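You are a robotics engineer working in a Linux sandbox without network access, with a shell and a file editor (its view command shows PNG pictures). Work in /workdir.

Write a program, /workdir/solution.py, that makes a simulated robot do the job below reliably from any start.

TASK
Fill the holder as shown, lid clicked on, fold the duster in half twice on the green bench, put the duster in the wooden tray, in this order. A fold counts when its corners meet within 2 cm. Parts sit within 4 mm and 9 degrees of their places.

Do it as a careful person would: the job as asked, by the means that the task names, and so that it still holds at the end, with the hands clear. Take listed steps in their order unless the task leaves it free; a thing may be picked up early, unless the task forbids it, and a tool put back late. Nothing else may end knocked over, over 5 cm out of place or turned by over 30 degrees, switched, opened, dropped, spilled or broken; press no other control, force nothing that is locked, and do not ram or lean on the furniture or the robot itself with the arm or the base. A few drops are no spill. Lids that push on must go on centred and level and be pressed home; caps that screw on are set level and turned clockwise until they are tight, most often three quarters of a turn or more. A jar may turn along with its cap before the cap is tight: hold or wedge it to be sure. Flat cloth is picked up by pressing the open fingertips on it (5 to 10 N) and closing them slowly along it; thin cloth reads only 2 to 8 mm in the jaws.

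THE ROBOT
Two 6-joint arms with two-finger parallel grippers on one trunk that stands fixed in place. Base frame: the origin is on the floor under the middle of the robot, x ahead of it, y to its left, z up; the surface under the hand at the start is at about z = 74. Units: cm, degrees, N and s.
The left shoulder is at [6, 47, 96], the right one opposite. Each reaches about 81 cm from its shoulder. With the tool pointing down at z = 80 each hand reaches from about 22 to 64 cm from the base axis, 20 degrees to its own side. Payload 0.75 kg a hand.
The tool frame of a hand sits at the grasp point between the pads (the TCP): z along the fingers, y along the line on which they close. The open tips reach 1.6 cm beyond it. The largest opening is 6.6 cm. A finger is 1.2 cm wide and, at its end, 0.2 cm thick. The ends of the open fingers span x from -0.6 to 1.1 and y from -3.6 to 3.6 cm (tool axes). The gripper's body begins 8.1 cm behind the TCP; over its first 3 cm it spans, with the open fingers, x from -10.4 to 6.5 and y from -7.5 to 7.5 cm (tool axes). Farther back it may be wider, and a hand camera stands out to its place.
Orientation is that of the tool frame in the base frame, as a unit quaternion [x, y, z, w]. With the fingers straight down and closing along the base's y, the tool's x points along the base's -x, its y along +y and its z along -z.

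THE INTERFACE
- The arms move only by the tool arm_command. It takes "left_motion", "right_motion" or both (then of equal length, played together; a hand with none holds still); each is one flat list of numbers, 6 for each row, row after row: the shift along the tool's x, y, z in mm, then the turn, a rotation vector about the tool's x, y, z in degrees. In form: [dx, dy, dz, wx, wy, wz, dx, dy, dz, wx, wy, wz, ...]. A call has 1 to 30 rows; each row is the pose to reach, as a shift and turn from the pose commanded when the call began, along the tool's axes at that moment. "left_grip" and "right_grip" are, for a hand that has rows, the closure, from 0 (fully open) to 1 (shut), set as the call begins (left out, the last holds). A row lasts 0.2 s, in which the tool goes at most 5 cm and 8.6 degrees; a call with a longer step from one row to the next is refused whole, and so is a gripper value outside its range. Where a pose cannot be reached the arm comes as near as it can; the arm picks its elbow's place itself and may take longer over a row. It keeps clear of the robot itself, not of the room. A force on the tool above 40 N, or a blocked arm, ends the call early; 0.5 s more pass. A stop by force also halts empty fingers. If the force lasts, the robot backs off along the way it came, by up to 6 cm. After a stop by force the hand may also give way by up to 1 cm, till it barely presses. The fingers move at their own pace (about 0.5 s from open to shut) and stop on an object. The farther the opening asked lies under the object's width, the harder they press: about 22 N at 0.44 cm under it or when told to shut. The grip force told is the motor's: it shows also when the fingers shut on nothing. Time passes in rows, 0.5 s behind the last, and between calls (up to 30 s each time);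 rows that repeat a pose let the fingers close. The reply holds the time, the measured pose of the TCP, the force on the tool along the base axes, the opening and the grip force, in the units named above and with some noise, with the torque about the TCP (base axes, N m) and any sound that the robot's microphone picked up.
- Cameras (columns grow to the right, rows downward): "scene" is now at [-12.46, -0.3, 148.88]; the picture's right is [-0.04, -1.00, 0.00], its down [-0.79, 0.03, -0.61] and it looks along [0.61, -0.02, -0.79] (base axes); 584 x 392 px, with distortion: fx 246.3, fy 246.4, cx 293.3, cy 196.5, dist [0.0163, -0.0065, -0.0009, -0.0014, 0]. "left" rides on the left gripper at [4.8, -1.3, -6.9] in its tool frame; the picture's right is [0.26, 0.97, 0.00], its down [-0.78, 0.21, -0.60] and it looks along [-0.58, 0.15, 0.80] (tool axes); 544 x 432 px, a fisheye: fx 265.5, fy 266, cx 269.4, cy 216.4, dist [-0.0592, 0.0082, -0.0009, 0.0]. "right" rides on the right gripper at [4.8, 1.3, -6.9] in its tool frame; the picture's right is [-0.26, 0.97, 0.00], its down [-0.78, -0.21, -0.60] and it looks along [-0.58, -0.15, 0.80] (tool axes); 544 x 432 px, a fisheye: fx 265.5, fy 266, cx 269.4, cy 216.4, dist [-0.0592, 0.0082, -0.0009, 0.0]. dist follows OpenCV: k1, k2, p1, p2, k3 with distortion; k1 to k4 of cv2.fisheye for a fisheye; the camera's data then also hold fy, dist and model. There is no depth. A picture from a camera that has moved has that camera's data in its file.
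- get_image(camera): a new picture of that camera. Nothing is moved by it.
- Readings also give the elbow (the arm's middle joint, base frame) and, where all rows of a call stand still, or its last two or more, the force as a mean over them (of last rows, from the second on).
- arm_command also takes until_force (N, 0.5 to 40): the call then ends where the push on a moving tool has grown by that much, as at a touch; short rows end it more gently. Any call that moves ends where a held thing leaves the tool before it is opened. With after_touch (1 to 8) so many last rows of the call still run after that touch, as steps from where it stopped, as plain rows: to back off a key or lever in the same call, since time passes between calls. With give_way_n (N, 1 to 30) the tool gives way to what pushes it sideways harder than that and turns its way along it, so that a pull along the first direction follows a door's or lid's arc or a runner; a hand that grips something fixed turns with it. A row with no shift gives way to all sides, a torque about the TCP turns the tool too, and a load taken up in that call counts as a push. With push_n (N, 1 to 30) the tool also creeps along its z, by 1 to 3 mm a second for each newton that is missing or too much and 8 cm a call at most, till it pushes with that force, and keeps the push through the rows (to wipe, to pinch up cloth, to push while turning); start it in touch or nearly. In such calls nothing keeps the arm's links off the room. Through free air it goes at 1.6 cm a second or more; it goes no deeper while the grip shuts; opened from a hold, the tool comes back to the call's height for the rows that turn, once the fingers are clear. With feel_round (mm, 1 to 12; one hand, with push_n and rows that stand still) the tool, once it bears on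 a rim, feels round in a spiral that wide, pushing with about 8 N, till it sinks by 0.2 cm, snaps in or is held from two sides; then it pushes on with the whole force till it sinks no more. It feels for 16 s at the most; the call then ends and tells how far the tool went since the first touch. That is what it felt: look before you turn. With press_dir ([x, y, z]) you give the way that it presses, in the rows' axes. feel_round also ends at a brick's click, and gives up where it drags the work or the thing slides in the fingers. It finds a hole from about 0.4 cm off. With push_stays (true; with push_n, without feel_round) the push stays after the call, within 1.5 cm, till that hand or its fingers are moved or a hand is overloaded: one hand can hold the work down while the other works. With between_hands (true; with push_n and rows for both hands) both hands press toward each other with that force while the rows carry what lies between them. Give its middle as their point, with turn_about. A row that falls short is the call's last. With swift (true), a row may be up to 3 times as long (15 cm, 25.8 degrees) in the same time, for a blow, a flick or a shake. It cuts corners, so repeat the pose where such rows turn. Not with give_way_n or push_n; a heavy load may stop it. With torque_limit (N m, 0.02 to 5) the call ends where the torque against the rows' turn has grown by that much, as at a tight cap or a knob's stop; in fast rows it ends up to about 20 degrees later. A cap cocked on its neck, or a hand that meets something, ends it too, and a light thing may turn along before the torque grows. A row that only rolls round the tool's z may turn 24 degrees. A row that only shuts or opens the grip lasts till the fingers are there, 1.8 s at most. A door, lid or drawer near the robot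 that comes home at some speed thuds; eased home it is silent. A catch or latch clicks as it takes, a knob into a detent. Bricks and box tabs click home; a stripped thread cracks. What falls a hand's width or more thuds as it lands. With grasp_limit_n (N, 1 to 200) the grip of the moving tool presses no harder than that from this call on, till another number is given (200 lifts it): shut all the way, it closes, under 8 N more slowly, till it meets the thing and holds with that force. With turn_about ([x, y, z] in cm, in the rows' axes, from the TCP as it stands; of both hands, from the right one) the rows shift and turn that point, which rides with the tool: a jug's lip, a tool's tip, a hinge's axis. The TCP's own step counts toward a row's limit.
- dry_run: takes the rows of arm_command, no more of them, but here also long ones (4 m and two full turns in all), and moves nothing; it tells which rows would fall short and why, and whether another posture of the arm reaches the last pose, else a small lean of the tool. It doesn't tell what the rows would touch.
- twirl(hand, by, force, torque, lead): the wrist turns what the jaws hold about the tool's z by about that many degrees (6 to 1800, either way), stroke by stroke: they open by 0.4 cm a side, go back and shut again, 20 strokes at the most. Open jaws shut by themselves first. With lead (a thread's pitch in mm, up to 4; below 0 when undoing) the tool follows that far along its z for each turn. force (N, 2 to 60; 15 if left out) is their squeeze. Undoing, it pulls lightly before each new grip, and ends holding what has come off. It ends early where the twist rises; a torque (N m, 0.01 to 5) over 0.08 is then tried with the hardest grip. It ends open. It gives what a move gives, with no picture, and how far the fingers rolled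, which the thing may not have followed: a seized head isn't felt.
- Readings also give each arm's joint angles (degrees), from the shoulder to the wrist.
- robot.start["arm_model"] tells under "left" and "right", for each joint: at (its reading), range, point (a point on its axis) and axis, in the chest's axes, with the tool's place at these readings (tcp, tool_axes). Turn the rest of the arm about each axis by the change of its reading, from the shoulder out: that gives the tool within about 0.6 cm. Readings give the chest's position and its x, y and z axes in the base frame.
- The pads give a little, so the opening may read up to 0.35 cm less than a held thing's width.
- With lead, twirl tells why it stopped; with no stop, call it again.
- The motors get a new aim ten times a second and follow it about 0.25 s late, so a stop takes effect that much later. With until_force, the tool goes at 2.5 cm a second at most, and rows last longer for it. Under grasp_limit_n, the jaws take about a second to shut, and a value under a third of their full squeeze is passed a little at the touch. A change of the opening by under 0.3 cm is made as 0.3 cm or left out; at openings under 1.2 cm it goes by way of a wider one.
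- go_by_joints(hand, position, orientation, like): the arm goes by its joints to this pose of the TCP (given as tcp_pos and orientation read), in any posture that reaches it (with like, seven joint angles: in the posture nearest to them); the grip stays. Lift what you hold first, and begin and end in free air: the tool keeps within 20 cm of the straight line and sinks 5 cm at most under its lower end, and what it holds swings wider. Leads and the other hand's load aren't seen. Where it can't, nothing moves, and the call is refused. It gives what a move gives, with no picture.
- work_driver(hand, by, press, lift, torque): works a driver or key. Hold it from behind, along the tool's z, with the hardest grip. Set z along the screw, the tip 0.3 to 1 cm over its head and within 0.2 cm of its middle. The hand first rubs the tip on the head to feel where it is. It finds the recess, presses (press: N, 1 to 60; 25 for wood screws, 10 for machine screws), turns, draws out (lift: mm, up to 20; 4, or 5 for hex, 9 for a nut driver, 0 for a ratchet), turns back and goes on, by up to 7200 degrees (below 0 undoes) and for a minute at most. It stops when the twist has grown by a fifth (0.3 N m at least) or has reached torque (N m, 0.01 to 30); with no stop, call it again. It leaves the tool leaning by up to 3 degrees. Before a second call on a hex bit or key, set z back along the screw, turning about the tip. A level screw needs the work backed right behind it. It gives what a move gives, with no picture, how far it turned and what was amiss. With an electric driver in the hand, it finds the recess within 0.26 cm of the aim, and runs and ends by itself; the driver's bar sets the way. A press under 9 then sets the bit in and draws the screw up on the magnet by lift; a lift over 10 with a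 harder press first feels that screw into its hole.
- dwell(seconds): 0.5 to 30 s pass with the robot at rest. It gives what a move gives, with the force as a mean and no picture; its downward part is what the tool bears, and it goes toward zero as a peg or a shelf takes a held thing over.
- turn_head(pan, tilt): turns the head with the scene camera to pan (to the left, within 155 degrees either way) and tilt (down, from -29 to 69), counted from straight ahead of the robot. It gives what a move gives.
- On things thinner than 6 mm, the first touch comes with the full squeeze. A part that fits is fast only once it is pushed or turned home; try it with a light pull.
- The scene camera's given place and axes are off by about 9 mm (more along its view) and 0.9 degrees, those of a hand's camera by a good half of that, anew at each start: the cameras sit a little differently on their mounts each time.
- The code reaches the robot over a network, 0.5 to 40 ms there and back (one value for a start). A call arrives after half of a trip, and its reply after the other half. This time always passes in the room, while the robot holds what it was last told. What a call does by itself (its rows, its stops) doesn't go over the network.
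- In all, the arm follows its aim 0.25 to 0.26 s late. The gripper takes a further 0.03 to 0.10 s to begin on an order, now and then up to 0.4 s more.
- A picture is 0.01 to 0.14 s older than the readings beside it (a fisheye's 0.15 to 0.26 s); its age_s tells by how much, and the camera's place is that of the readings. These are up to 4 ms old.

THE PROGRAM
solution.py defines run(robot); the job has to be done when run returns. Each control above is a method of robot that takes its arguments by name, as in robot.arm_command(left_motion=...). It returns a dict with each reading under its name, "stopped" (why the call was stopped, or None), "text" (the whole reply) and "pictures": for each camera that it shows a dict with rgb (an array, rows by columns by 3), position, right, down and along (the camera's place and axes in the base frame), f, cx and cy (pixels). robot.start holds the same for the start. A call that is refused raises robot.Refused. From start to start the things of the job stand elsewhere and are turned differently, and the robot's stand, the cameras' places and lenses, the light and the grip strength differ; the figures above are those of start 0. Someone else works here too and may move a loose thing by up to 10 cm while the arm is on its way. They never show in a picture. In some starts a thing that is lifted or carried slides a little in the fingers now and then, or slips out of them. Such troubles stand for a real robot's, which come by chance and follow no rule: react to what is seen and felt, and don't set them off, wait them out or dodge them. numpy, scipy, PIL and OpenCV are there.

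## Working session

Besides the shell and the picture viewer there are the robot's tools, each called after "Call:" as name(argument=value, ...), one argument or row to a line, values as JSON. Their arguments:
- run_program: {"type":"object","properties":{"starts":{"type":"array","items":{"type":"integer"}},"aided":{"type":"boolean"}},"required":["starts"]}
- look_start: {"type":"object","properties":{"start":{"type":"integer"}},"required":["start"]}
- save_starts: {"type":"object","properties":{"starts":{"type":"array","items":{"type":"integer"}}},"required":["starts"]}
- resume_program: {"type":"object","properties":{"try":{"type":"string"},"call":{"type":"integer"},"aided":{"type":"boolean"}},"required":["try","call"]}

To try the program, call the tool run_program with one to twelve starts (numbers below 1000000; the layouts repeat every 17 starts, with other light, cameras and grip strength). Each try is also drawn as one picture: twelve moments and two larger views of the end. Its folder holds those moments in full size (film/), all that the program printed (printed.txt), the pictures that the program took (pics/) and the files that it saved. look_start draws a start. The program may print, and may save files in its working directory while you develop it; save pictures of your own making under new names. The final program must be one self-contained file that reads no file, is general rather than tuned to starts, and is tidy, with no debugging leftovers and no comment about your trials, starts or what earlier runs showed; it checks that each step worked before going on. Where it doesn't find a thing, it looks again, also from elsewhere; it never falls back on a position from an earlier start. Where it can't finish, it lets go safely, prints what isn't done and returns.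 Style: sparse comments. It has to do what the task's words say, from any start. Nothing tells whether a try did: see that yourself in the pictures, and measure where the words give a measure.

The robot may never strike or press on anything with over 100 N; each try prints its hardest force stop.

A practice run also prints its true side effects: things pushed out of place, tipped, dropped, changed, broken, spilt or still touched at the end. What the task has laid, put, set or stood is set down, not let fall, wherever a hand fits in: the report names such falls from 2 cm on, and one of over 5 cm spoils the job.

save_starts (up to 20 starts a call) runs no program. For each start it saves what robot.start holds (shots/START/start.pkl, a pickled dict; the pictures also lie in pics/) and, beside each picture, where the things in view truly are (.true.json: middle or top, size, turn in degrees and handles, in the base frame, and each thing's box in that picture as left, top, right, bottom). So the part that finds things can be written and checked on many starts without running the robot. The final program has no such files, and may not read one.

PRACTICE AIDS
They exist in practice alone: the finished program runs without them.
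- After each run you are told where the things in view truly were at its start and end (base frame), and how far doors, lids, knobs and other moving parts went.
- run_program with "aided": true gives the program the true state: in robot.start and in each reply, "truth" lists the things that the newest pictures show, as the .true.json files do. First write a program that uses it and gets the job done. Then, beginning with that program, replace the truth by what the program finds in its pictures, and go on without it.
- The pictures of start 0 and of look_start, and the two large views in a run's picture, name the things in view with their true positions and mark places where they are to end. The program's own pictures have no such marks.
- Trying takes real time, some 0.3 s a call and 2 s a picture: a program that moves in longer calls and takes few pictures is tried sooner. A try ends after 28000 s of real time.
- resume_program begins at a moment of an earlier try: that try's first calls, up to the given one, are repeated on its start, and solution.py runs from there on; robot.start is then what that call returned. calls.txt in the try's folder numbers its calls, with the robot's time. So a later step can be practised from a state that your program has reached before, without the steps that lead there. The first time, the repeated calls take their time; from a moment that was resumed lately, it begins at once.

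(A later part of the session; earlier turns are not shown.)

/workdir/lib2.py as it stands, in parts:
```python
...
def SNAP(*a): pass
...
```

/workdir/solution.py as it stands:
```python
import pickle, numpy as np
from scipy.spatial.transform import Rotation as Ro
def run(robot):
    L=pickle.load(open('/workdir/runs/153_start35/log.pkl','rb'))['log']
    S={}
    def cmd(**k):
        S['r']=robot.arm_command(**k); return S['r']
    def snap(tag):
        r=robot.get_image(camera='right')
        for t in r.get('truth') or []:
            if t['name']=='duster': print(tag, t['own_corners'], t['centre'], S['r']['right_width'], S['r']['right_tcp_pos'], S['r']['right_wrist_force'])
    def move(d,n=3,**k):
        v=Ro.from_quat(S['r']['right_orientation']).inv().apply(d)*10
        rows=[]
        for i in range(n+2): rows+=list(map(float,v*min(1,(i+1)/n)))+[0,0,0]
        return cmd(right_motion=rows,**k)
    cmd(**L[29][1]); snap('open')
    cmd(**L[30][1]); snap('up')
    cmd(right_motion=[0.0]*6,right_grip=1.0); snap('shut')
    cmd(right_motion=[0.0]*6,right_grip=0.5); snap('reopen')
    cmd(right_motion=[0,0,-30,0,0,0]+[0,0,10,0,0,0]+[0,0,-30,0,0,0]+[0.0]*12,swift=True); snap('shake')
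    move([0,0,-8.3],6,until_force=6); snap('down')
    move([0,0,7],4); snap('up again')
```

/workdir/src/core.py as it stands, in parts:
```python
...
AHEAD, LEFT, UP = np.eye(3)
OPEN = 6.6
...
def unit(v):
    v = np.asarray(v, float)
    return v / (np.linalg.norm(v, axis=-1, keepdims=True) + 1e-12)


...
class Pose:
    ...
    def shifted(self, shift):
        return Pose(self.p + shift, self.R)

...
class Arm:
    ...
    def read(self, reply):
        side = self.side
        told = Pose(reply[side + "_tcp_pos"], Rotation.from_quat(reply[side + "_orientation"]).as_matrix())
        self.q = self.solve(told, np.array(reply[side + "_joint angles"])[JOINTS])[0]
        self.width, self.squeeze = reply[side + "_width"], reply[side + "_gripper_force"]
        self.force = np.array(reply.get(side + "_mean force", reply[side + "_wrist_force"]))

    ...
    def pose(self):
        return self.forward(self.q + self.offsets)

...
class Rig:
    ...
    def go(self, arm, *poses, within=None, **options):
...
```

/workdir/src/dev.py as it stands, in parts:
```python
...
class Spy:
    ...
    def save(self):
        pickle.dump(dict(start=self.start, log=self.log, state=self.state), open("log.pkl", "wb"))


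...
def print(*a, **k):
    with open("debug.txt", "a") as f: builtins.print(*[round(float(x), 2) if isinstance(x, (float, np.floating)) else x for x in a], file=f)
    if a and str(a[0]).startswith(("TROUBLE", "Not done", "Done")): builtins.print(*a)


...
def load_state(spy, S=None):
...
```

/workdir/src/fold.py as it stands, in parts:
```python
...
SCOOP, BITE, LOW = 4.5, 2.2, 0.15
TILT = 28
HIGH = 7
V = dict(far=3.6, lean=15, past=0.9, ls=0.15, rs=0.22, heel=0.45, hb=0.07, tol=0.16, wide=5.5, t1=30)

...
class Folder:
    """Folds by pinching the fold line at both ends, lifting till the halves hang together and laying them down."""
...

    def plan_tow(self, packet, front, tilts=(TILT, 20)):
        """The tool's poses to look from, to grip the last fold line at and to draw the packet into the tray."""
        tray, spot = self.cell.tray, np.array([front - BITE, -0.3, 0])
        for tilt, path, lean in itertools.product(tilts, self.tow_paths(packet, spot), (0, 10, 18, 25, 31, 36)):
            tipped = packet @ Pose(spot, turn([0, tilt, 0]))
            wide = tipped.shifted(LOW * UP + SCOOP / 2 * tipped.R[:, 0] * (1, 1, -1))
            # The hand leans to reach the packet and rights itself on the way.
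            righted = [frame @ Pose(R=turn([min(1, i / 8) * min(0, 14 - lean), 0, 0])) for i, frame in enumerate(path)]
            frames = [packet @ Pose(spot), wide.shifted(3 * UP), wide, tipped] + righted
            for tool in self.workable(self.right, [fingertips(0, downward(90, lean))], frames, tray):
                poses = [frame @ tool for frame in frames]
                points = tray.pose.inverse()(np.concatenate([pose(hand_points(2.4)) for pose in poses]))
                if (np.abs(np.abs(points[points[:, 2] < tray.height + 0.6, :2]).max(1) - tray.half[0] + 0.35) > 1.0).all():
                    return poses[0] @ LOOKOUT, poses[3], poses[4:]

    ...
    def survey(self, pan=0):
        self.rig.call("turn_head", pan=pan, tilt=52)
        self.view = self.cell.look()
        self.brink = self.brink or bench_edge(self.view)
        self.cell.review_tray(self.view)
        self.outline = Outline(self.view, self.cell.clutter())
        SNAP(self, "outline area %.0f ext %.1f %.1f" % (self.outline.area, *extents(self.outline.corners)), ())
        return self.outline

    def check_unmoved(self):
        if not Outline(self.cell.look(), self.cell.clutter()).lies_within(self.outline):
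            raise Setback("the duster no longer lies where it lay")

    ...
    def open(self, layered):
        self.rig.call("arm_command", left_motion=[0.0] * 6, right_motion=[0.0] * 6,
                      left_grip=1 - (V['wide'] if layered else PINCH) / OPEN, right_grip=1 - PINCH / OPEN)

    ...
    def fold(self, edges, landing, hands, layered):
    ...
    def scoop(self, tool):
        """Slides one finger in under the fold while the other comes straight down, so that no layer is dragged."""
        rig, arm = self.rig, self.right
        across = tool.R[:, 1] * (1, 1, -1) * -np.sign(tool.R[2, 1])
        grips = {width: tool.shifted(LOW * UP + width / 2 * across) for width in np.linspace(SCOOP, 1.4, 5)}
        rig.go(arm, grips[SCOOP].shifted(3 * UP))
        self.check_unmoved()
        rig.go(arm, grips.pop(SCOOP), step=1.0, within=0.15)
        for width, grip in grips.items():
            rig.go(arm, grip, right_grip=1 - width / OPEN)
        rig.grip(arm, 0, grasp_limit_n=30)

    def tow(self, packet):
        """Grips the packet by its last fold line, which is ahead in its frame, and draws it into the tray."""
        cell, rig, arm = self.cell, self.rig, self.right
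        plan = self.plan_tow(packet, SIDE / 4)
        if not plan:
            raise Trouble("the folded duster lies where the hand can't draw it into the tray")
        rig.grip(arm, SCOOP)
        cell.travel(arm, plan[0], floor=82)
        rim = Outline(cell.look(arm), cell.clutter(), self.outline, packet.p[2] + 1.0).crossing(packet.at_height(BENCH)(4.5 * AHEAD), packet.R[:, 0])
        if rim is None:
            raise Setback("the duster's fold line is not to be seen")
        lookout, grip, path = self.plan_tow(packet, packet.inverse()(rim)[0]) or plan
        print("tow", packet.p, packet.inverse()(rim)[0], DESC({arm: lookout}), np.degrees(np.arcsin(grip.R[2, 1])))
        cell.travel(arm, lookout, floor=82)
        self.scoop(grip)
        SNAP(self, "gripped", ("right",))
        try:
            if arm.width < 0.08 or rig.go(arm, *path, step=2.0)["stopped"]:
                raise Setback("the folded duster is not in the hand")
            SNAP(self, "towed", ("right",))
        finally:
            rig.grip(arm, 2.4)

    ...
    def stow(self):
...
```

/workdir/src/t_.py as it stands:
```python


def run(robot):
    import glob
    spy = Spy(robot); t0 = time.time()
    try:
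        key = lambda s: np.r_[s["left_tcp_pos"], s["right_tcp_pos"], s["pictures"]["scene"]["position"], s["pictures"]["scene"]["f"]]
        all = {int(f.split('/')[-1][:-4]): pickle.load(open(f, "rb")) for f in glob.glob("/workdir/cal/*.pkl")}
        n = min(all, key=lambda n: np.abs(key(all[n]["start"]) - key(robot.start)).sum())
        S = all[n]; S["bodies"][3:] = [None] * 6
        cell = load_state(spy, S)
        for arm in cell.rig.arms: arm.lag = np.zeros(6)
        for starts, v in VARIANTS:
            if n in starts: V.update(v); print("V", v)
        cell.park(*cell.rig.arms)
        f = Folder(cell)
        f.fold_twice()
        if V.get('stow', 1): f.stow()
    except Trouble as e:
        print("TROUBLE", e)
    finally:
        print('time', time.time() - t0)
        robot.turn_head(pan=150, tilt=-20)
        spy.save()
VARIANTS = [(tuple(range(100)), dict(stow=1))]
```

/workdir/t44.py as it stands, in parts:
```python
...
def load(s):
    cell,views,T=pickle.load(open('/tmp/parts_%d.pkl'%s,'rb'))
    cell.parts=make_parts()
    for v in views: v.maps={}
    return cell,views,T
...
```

```bash
cd /workdir && grep -h "^V = " runs/146_start0/solution.py runs/147_start0/solution.py; diff <(sed -n '/def plan_tow/,/seeing/p' runs/147_start0/solution.py) <(sed -n '/def plan_tow/,/seeing/p' src/fold.py); sed -n '/^def hand_points/,/^$/p' src/*.py; for r in 141_start0 146_start0 147_start42 141_start8 141_start9 147_start36; do echo $r; grep "outline.*ALL\|^tow\|gripped\|towed" runs/$r/debug.txt | head -4 | sed 's/outline area//' | cut -c1-130; done; sed -n '/^def downward/,/^$/p' src/core.py
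```

```text
V = dict(far=2.35, lean=15, past=0.9, ls=0.15, rs=0.5, heel=0.43, hb=0.07, tol=0.18, wide=5.5, t1=30)
V = dict(far=2.35, lean=15, past=0.9, ls=0.15, rs=0.4, bite=2.9, scoop=5.2, roll=15, heel=0.43, hb=0.07, tol=0.18, wide=5.5, t1=30)
3,4c3,4
<         tray, spot = self.cell.tray, np.array([front - V['bite'], -0.3, 0])
<         for tilt, path, lean, roll in itertools.product(tilts, self.tow_paths(packet, spot), (10, 18, 25, 31, 36), (V['roll'], 5)):
---
>         tray, spot = self.cell.tray, np.array([front - BITE, -0.3, 0])
>         for tilt, path, lean in itertools.product(tilts, self.tow_paths(packet, spot), (0, 10, 18, 25, 31, 36)):
6c6
<             wide = tipped.shifted(LOW * UP + V['scoop'] / 2 * tipped.R[:, 0] * (1, 1, -1))
---
>             wide = tipped.shifted(LOW * UP + SCOOP / 2 * tipped.R[:, 0] * (1, 1, -1))
8c8
<             righted = [frame @ Pose(R=turn([-min(1, i / 8) * roll, 0, 0])) for i, frame in enumerate(path)]
---
>             righted = [frame @ Pose(R=turn([min(1, i / 8) * min(0, 14 - lean), 0, 0])) for i, frame in enumerate(path)]
def hand_points(width):
    """Points over the gripper, its camera and the wrist, in the tool frame."""
    levels = [row[2] for row in FINGER][::-1]
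    xs, ys = (np.array([row[i] for row in FINGER])[::-1] for i in (0, 1))
    finger = np.array([[x, y + width / 2, z] for z in np.arange(TIP, -6.6, -0.68)
                       for x in np.linspace(*(np.interp(z, levels, column) for column in xs.T), 4)
                       for y in (np.interp(z, levels, column) for column in ys.T)])
    rail, lens = lattice((-1.8, 1.9), (-7.7, 7.7), [-7.1, -9.9]), lattice((4, 6.5), (-3, 3), [-6.6])
    bracket, box = lattice((-3.6, -2.5), (-2.6, 2.6), [-8.1]), lattice((-10.8, -5), (-2.7, 2.7), [-9.3])
    return np.vstack([finger, finger * (1, -1, 1), rail, lens, bracket, box, lattice((-11.5, 4), (-3, 3), [-12, -18], 3)])

def hand_points(width):
    """Points over the gripper, its camera and the wrist, in the tool frame."""
    levels = [row[2] for row in FINGER][::-1]
    xs, ys = (np.array([row[i] for row in FINGER])[::-1] for i in (0, 1))
    finger = np.array([[x, y + width / 2, z] for z in np.arange(TIP, -6.6, -0.68)
                       for x in np.linspace(*(np.interp(z, levels, column) for column in xs.T), 4)
                       for y in (np.interp(z, levels, column) for column in ys.T)])
    rail, lens = lattice((-1.8, 1.9), (-7.7, 7.7), [-7.1, -9.9]), lattice((4, 6.5), (-3, 3), [-6.6])
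    bracket, box = lattice((-3.6, -2.5), (-2.6, 2.6), [-8.1]), lattice((-10.8, -5), (-2.7, 2.7), [-9.3])
    return np.vstack([finger, finger * (1, -1, 1), rail, lens, bracket, box, lattice((-11.5, 4), (-3, 3), [-12, -18], 3)])

141_start0
77  316 ext 17.1 16.7 c3 29.6 -3.7 x 0.9 -0.9 -0.1 y -1.2 -0.7 1.5 ALL 2.9
tow [38.38 -9.81 74.  ] 7.68 [(97, 25)] 28.0
91 gripped c3 29.4 -3.6 x 0.8 -0.1 -0.1 y -1.1 -0.2 1.5 ALL 2.8 w 3.33 0.26
94 towed c3 55.6 -30.3 x 0.4 2.6 0.2 y -1.2 -0.1 1.2 ALL 2.7
146_start0
103  365 ext 19.8 16.6 c3 29.7 -4.5 x 6.1 0 0.1 y -1.9 6.5 7.6 ALL 11.2
tow [36.94 -6.75 74.  ] 9.38 [(79, 18)] 28.0
120 gripped c3 29.5 -4.5 x 6.7 -0.6 -0.5 y -1.8 6.6 7.7 ALL 11.9 w 3.33 0.21
123 towed c3 48.1 -25.6 x 11.3 3.2 0.4 y 1.6 8.1 7.7 z 0.1 0.1 2.4 ALL 12.8
147_start42
81  314 ext 17.6 16.4 c3 28.4 -1.2 x 0.4 0.3 -0.1 y 1.1 0.3 0.9 ALL 1.2
tow [37.31 -8.31 74.  ] 8.26 [(87, 18)] 28.0 [(33, 3)]
98 gripped c3 28.1 -1.2 x 0.5 0.3 0 y 1.1 0.3 0.9 ALL 1.2 w 3.29 0.69
101 towed c3 57.3 -31.7 x 0.2 2.7 -0.1 y 1.1 0 -0.1 ALL 2.7
141_start8
81  324 ext 18.2 15.8 c3 28.8 -0.9 x 0.2 0.1 -0.2 y 0.5 0.6 1.1 ALL 1.1
tow [37.44 -8.12 74.  ] 7.96 [(85, 18)] 28.0
98 gripped c3 28.8 -0.9 x 0.2 0.1 -0.2 y 0.5 0.5 1.0 ALL 1.0 w 3.33 0.63
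101 towed c3 57.7 -32.1 x 0.1 1.2 -0.1 y 0.5 0.6 0.6 ALL 1.3
141_start9
77  323 ext 18.1 16.0 c3 28.8 -1.5 x 0.3 0.1 0 y 0.8 1.0 1.6 ALL 1.6
tow [37.56 -8.25 74.  ] 7.94 [(91, 18)] 28.0
94 gripped c3 28.7 -1.6 x 0.2 0.1 -0.1 y 0.9 1.0 1.5 ALL 1.5 w 3.26 0.64
97 towed c3 58.9 -33.0 x 0.4 1.4 0 y 0.9 0.5 0.4 ALL 1.5
147_start36
102  320 ext 17.8 16.2 c3 32.8 1.0 x -1.5 -1.6 -2.0 y -0.6 -1.1 -0.4 ALL 2.0
tow [39.38 -8.19 74.  ] 8.54 [(86, 25)] 28.0 [(15, 10)]
116 gripped c3 32.8 1.1 x -1.6 -0.5 -1.9 y -0.7 -0.7 -0.5 ALL 2.0 w 3.25 0.51
119 towed c3 55.3 -37.9 x -1.6 0.5 -1.7 y -0.9 -0.1 -0.8 ALL 2.3
def downward(yaw=0.0, lean=0.0):
    """Tool axes with the fingers down, the camera facing yaw and the tips swung that way by lean."""
    return turn([0, 0, yaw]) @ turn([0, -lean, 0]) @ np.diag([-1.0, 1.0, -1.0])
```

```bash
cd /workdir && cat mk.sh && python - <<'E'
s=open('src/fold.py').read()
s=s.replace("tray, spot = self.cell.tray, np.array([front - BITE, -0.3, 0])","tray, spot = self.cell.tray, np.array([front - V['bite'], -0.3, 0])")
s=s.replace("wide = tipped.shifted(LOW * UP + SCOOP / 2 *","wide = tipped.shifted(V['low'] * UP + V['scoop'] / 2 *")
s=s.replace("def plan_tow(self, packet, front, tilts=(TILT, 20)):","def plan_tow(self, packet, front, tilts=None):")
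s=s.replace("itertools.product(tilts, self.tow_paths","itertools.product(tilts or (V['tilt'], TILT, 20), self.tow_paths")
a=s.index("        grips = {width: tool.shifted(LOW"); b=s.index("    def tow(self")
s=s[:a]+'''        back = -unit(across * (1, 1, 0))
        grips = {width: tool.shifted(V['low'] * UP + width / 2 * across + V['back'] * back * max(0, 1 - (width - 1.4) / 1.6)) for width in np.linspace(V['scoop'], 1.4, 5)}
        rig.go(arm, grips[V['scoop']].shifted(3 * UP))
        self.check_unmoved()
        rig.go(arm, grips.pop(V['scoop']), step=1.0, within=0.15)
        for width, grip in grips.items():
            SNAP(self, "gri%.1f" % arm.width, ("right",)) if V.get('steps') else None
            rig.go(arm, grip, right_grip=1 - width / OPEN)
        SNAP(self, "gri%.1f" % arm.width, ("right",)) if V.get('steps') else None
        rig.grip(arm, 0, grasp_limit_n=30)
        if V['ease']:
            rig.go(arm, *[arm.pose.shifted(V['ease'] * UP)] * 3)

'''+s[b:]
s=s.replace("        rig.grip(arm, SCOOP)\n","        rig.grip(arm, V['scoop'])\n")
s=s.replace("V = dict(far=3.6,","V = dict(bite=2.2, scoop=4.5, low=0.15, tilt=28, back=0, ease=0, far=3.6,")
open('src/fold.py','w').write(s)
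E
cat > src/t_tow.py <<'E'


def run(robot):
    import glob
    spy = Spy(robot); t0 = time.time()
    try:
        n = min(TIMES, key=lambda n: abs(TIMES[n] - robot.start["t"]))
        S = pickle.load(open("/workdir/cal/%d.pkl" % n, "rb")); S["bodies"][3:] = [None] * 6
        cell = load_state(spy, S)
        for arm in cell.rig.arms: arm.lag = np.zeros(6)
        k = max(int(d.split('/')[-1].split('_')[0]) for d in glob.glob('/workdir/runs/*_start*')) - FIRST
        V.update(VARIANTS[k]); print("V", VARIANTS[k])
        f = Folder(cell); f.survey()
        f.withdraw = lambda: (cell.rig.go(f.right, f.right.pose.shifted(8 * UP)), SNAP(f, "(end", ("right",)), 1 / 0)
        f.stow()
    except (Trouble, ZeroDivisionError) as e:
        print("end", e)
    finally:
        spy.save()
E
for s in 0 12 13; do n=$(grep -n "turn_head" runs/153_start$s/calls.txt | sed -n 3p | cut -d: -f2); echo $s $n; done; grep turn_head runs/153_start{0,12,13}/calls.txt
```

```text
cd /workdir/src; cat core.py vision.py survey.py cell.py fill.py cloth.py fold.py main.py dev.py $1.py > ../solution.py; cd ..; python -c "import solution"
0 80 160.9 s turn_head
12 75 148.5 s turn_head
13 75 153.5 s turn_head
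runs/153_start0/calls.txt:3 8.9 s turn_head
runs/153_start0/calls.txt:38 82.3 s turn_head
runs/153_start0/calls.txt:80 160.9 s turn_head
runs/153_start0/calls.txt:106 203.2 s turn_head
runs/153_start0/calls.txt:108 206.5 s turn_head
runs/153_start12/calls.txt:3 8.9 s turn_head
runs/153_start12/calls.txt:33 70.8 s turn_head
runs/153_start12/calls.txt:75 148.5 s turn_head
runs/153_start12/calls.txt:99 190.0 s turn_head
runs/153_start12/calls.txt:101 193.2 s turn_head
runs/153_start13/calls.txt:3 9.7 s turn_head
runs/153_start13/calls.txt:36 79.7 s turn_head
runs/153_start13/calls.txt:75 153.5 s turn_head
runs/153_start13/calls.txt:100 194.8 s turn_head
runs/153_start13/calls.txt:102 198.0 s turn_head
```

```bash
cd /workdir && cat > mt.sh <<'E'
cd /workdir; last=$(ls runs | cut -d_ -f1 | sort -n | tail -1)
(cat src/t_tow.py; echo "TIMES = {0: 160.9, 12: 148.5, 13: 153.5}"; echo "FIRST = $((last+1))"; echo "VARIANTS = $1") > src/t_.py; sh mk.sh t_; echo first $((last+1)); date
E
sh mt.sh "[dict(steps=1), dict(bite=2.9,scoop=5.2), dict(back=0.6), dict(low=-0.15)]"
```

```text
first 156
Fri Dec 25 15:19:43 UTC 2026
```

Call:
resume_program(
  try="153_start12",
  call=75,
  aided=true,
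)

```text
start 12: the program ran to its end; ended at 187 s after 30 calls; force stops 0; side effects: none; picture: runs/156_start12/film.png
truly, at the start (base frame, cm): polish tin middle [27.4, 36.7, 76.1], turned -134.0 degrees; lemon oil bottle middle [26.7, 26.8, 78.7], turned 75.0 degrees; round wax brush middle [38.6, 44.1, 79.6], turned 120.0 degrees; pale filler stick middle [32.4, 51.0, 77.1], turned -79.0 degrees; dark filler stick middle [37.2, 35.7, 77.1], turned 15.0 degrees; red lid middle [31.7, 19.6, 74.6], turned 16.0 degrees; duster middle [40.2, -0.9, 74.0], its own corners [[23.2, 17.5, 74.1], [22.2, -16.9, 74.1], [56.4, -18.5, 74.1], [57.2, 15.8, 74.1]], 100% lying open; green bench top [60.0, -3.0, 74.0], turned -90.0 degrees; wooden tray top [51.3, -44.4, 74.5], turned -96.0 degrees
truly, at the end (base frame, cm): polish tin middle [27.4, 36.7, 76.1], turned -134.0 degrees; lemon oil bottle middle [26.7, 26.8, 78.7], turned 75.0 degrees; round wax brush middle [38.6, 44.1, 79.6], turned 120.0 degrees; pale filler stick middle [32.4, 51.0, 77.1], turned -79.0 degrees; dark filler stick middle [37.2, 35.7, 77.1], turned 15.0 degrees; red lid middle [31.7, 19.6, 74.6], turned 16.0 degrees; duster middle [50.6, -43.3, 74.9], its own corners [[59.9, -36.5, 74.6], [59.2, -36.7, 74.9], [59.1, -34.8, 74.8], [58.7, -35.5, 74.7]], 28% lying open; green bench top [60.0, -3.0, 74.0], turned -90.0 degrees; wooden tray top [51.3, -44.5, 74.5], turned -96.0 degrees; wooden tray middle [51.3, -44.5, 75.5], turned -96.0 degrees
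```

Call:
resume_program(
  try="153_start12",
  call=75,
  aided=true,
)

```text
start 12: the program ran to its end; ended at 181 s after 21 calls; force stops 0; side effects: none; picture: runs/157_start12/film.png
truly, at the start (base frame, cm): polish tin middle [27.4, 36.7, 76.1], turned -134.0 degrees; lemon oil bottle middle [26.7, 26.8, 78.7], turned 75.0 degrees; round wax brush middle [38.6, 44.1, 79.6], turned 120.0 degrees; pale filler stick middle [32.4, 51.0, 77.1], turned -79.0 degrees; dark filler stick middle [37.2, 35.7, 77.1], turned 15.0 degrees; red lid middle [31.7, 19.6, 74.6], turned 16.0 degrees; duster middle [40.2, -0.9, 74.0], its own corners [[23.2, 17.5, 74.1], [22.2, -16.9, 74.1], [56.4, -18.5, 74.1], [57.2, 15.8, 74.1]], 100% lying open; green bench top [60.0, -3.0, 74.0], turned -90.0 degrees; wooden tray top [51.3, -44.4, 74.5], turned -96.0 degrees
truly, at the end (base frame, cm): polish tin middle [27.4, 36.7, 76.1], turned -134.0 degrees; lemon oil bottle middle [26.7, 26.8, 78.7], turned 75.0 degrees; round wax brush middle [38.6, 44.1, 79.6], turned 120.0 degrees; pale filler stick middle [32.4, 51.0, 77.1], turned -79.0 degrees; dark filler stick middle [37.2, 35.7, 77.1], turned 15.0 degrees; red lid middle [31.7, 19.6, 74.6], turned 16.0 degrees; duster middle [51.0, -44.5, 74.9], its own corners [[60.3, -37.3, 74.6], [59.7, -37.7, 74.9], [59.6, -36.7, 74.8], [59.1, -36.8, 74.7]], 27% lying open; green bench top [60.0, -3.0, 74.0], turned -90.0 degrees; wooden tray top [51.3, -44.4, 74.5], turned -96.0 degrees; wooden tray middle [51.3, -44.4, 75.5], turned -96.0 degrees
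```

Call:
resume_program(
  try="153_start12",
  call=75,
  aided=true,
)

```text
start 12: the program ran to its end; ended at 186 s after 25 calls; force stops 0; side effects: none; picture: runs/158_start12/film.png
truly, at the start (base frame, cm): polish tin middle [27.4, 36.7, 76.1], turned -134.0 degrees; lemon oil bottle middle [26.7, 26.8, 78.7], turned 75.0 degrees; round wax brush middle [38.6, 44.1, 79.6], turned 120.0 degrees; pale filler stick middle [32.4, 51.0, 77.1], turned -79.0 degrees; dark filler stick middle [37.2, 35.7, 77.1], turned 15.0 degrees; red lid middle [31.7, 19.6, 74.6], turned 16.0 degrees; duster middle [40.2, -0.9, 74.0], its own corners [[23.2, 17.5, 74.1], [22.2, -16.9, 74.1], [56.4, -18.5, 74.1], [57.2, 15.8, 74.1]], 100% lying open; green bench top [60.0, -3.0, 74.0], turned -90.0 degrees; wooden tray top [51.3, -44.4, 74.5], turned -96.0 degrees
truly, at the end (base frame, cm): polish tin middle [27.4, 36.7, 76.1], turned -134.0 degrees; lemon oil bottle middle [26.7, 26.8, 78.7], turned 75.0 degrees; round wax brush middle [38.6, 44.1, 79.6], turned 120.0 degrees; pale filler stick middle [32.4, 51.0, 77.1], turned -79.0 degrees; dark filler stick middle [37.2, 35.7, 77.1], turned 15.0 degrees; red lid middle [31.7, 19.6, 74.6], turned 16.0 degrees; duster middle [50.1, -43.5, 74.9], its own corners [[58.8, -35.9, 74.6], [58.3, -36.5, 74.9], [57.9, -34.2, 74.8], [57.4, -35.0, 74.7]], 28% lying open; green bench top [60.0, -3.0, 74.0], turned -90.0 degrees; wooden tray top [51.3, -44.4, 74.5], turned -96.0 degrees; wooden tray middle [51.3, -44.4, 75.5], turned -96.0 degrees
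```

Call:
resume_program(
  try="153_start12",
  call=75,
  aided=true,
)

```text
start 12: the program ran to its end; ended at 185 s after 24 calls; force stops 0; side effects: none; picture: runs/159_start12/film.png
truly, at the start (base frame, cm): polish tin middle [27.4, 36.7, 76.1], turned -134.0 degrees; lemon oil bottle middle [26.7, 26.8, 78.7], turned 75.0 degrees; round wax brush middle [38.6, 44.1, 79.6], turned 120.0 degrees; pale filler stick middle [32.4, 51.0, 77.1], turned -79.0 degrees; dark filler stick middle [37.2, 35.7, 77.1], turned 15.0 degrees; red lid middle [31.7, 19.6, 74.6], turned 16.0 degrees; duster middle [40.2, -0.9, 74.0], its own corners [[23.2, 17.5, 74.1], [22.2, -16.9, 74.1], [56.4, -18.5, 74.1], [57.2, 15.8, 74.1]], 100% lying open; green bench top [60.0, -3.0, 74.0], turned -90.0 degrees; wooden tray top [51.3, -44.4, 74.5], turned -96.0 degrees
truly, at the end (base frame, cm): polish tin middle [27.4, 36.7, 76.1], turned -134.0 degrees; lemon oil bottle middle [26.7, 26.8, 78.7], turned 75.0 degrees; round wax brush middle [38.6, 44.1, 79.6], turned 120.0 degrees; pale filler stick middle [32.4, 51.0, 77.1], turned -79.0 degrees; dark filler stick middle [37.2, 35.7, 77.1], turned 15.0 degrees; red lid middle [31.7, 19.6, 74.6], turned 16.0 degrees; duster middle [49.5, -42.3, 74.9], its own corners [[58.1, -34.3, 74.6], [57.4, -35.2, 75.0], [56.9, -33.1, 75.7], [56.7, -33.7, 74.7]], 28% lying open; green bench top [60.0, -3.0, 74.0], turned -90.0 degrees; wooden tray top [51.3, -44.4, 74.5], turned -96.0 degrees; wooden tray middle [51.3, -44.4, 75.5], turned -96.0 degrees
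```

```bash
cd /workdir; for d in runs/15[6-9]_*; do echo $d; grep "^V\|ALL\|end" $d/debug.txt | sed 's/outline area//' | cut -c1-120; done
```

```text
runs/156_start12
V {'steps': 1}
2  338 ext 18.1 16.5 c3 29.0 -1.0 x 0.8 0.3 -0.6 y 1.2 0.7 0.8 ALL 1.5
14 gri4.4 c3 29.0 -1.0 x 0.8 0.3 -0.6 y 1.2 0.7 0.8 ALL 1.5 w 3.32 4.4
16 gri3.7 c3 29.0 -1.0 x 0.8 0.3 -0.6 y 1.2 0.7 0.8 ALL 1.5 w 3.32 3.7
18 gri3.0 c3 29.0 -1.0 x 0.8 0.3 -0.6 y 1.2 0.7 0.8 ALL 1.5 w 3.32 3.0
20 gri2.2 c3 28.8 -1.0 x 0.8 0.1 -0.7 y 1.2 0.8 0.7 ALL 1.6 w 3.32 2.19
22 gri1.4 c3 28.8 -1.0 x 0.8 0.1 -0.7 y 1.2 0.8 0.7 ALL 1.6 w 3.32 1.35
24 gripped c3 28.7 -1.0 x 0.8 0.5 -0.6 y 1.3 0.8 0.8 ALL 1.5 w 3.32 0.16
27 towed c3 58.7 -35.5 x 0.9 1.3 -0.7 y 1.3 0.6 0.3 ALL 2.0
30 (end c3 58.7 -35.5 x 0.9 1.2 -0.7 y 1.3 0.6 0.3 ALL 1.9
end division by zero
runs/157_start12
V {'bite': 2.9, 'scoop': 5.2}
2  338 ext 18.1 16.5 c3 29.0 -1.0 x 0.8 0.3 -0.6 y 1.2 0.7 0.8 ALL 1.5
15 gripped c3 28.9 -1.0 x 0.8 0.9 -0.3 y 1.3 0.6 0.7 ALL 1.5 w 3.32 0.24
18 towed c3 59.1 -36.9 x 0.3 0.8 -0.3 y 1.2 0.7 0.5 ALL 1.3
21 (end c3 59.1 -36.8 x 0.4 0.8 -0.1 y 1.2 0.7 0.5 ALL 1.3
end division by zero
runs/158_start12
V {'back': 0.6}
2  338 ext 18.1 16.5 c3 29.0 -1.0 x 0.8 0.3 -0.6 y 1.2 0.7 0.8 ALL 1.5
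19 gripped c3 27.6 -1.1 x 0.8 0.6 -0.7 y 1.3 0.9 0.8 ALL 1.6 w 3.32 0.16
22 towed c3 57.4 -35.0 x 0.9 1.5 -0.8 y 1.4 0.8 0.5 ALL 2.3
25 (end c3 57.4 -35.0 x 0.9 1.5 -0.8 y 1.4 0.9 0.5 ALL 2.3
end division by zero
runs/159_start12
V {'low': -0.15}
2  338 ext 18.1 16.5 c3 29.0 -1.0 x 0.8 0.3 -0.6 y 1.2 0.7 0.8 ALL 1.5
18 gripped c3 29.1 -1.0 x 0.8 1.3 -0.5 y 1.3 0.6 0.7 ALL 1.8 w 3.32 0.16
21 towed c3 56.7 -33.7 x 0.7 1.5 -0.6 y 1.4 0.6 0.2 z -0.1 0.3 1.1 ALL 2.3
24 (end c3 56.7 -33.7 x 0.6 1.5 -0.6 y 1.4 0.7 0.2 z -0.1 0.3 1.0 ALL 2.3
end division by zero
```

```bash
cd /workdir && python - <<'E'
import pickle
from PIL import Image
L=pickle.load(open('/workdir/runs/156_start12/log.pkl','rb'))['log']
P=[r['pictures']['right']['rgb'] for n,kw,r in L if n=='get_image' and kw['camera']=='right']
print(len(P))
out=Image.new('RGB',(400*4,330*2))
for j,p in enumerate(P[:8]): out.paste(Image.fromarray(p).crop((110,30,430,294)).resize((400,330),Image.LANCZOS),(400*(j%4),330*(j//4)))
out.save('/workdir/pics/a.png')
E
```

```text
9
```

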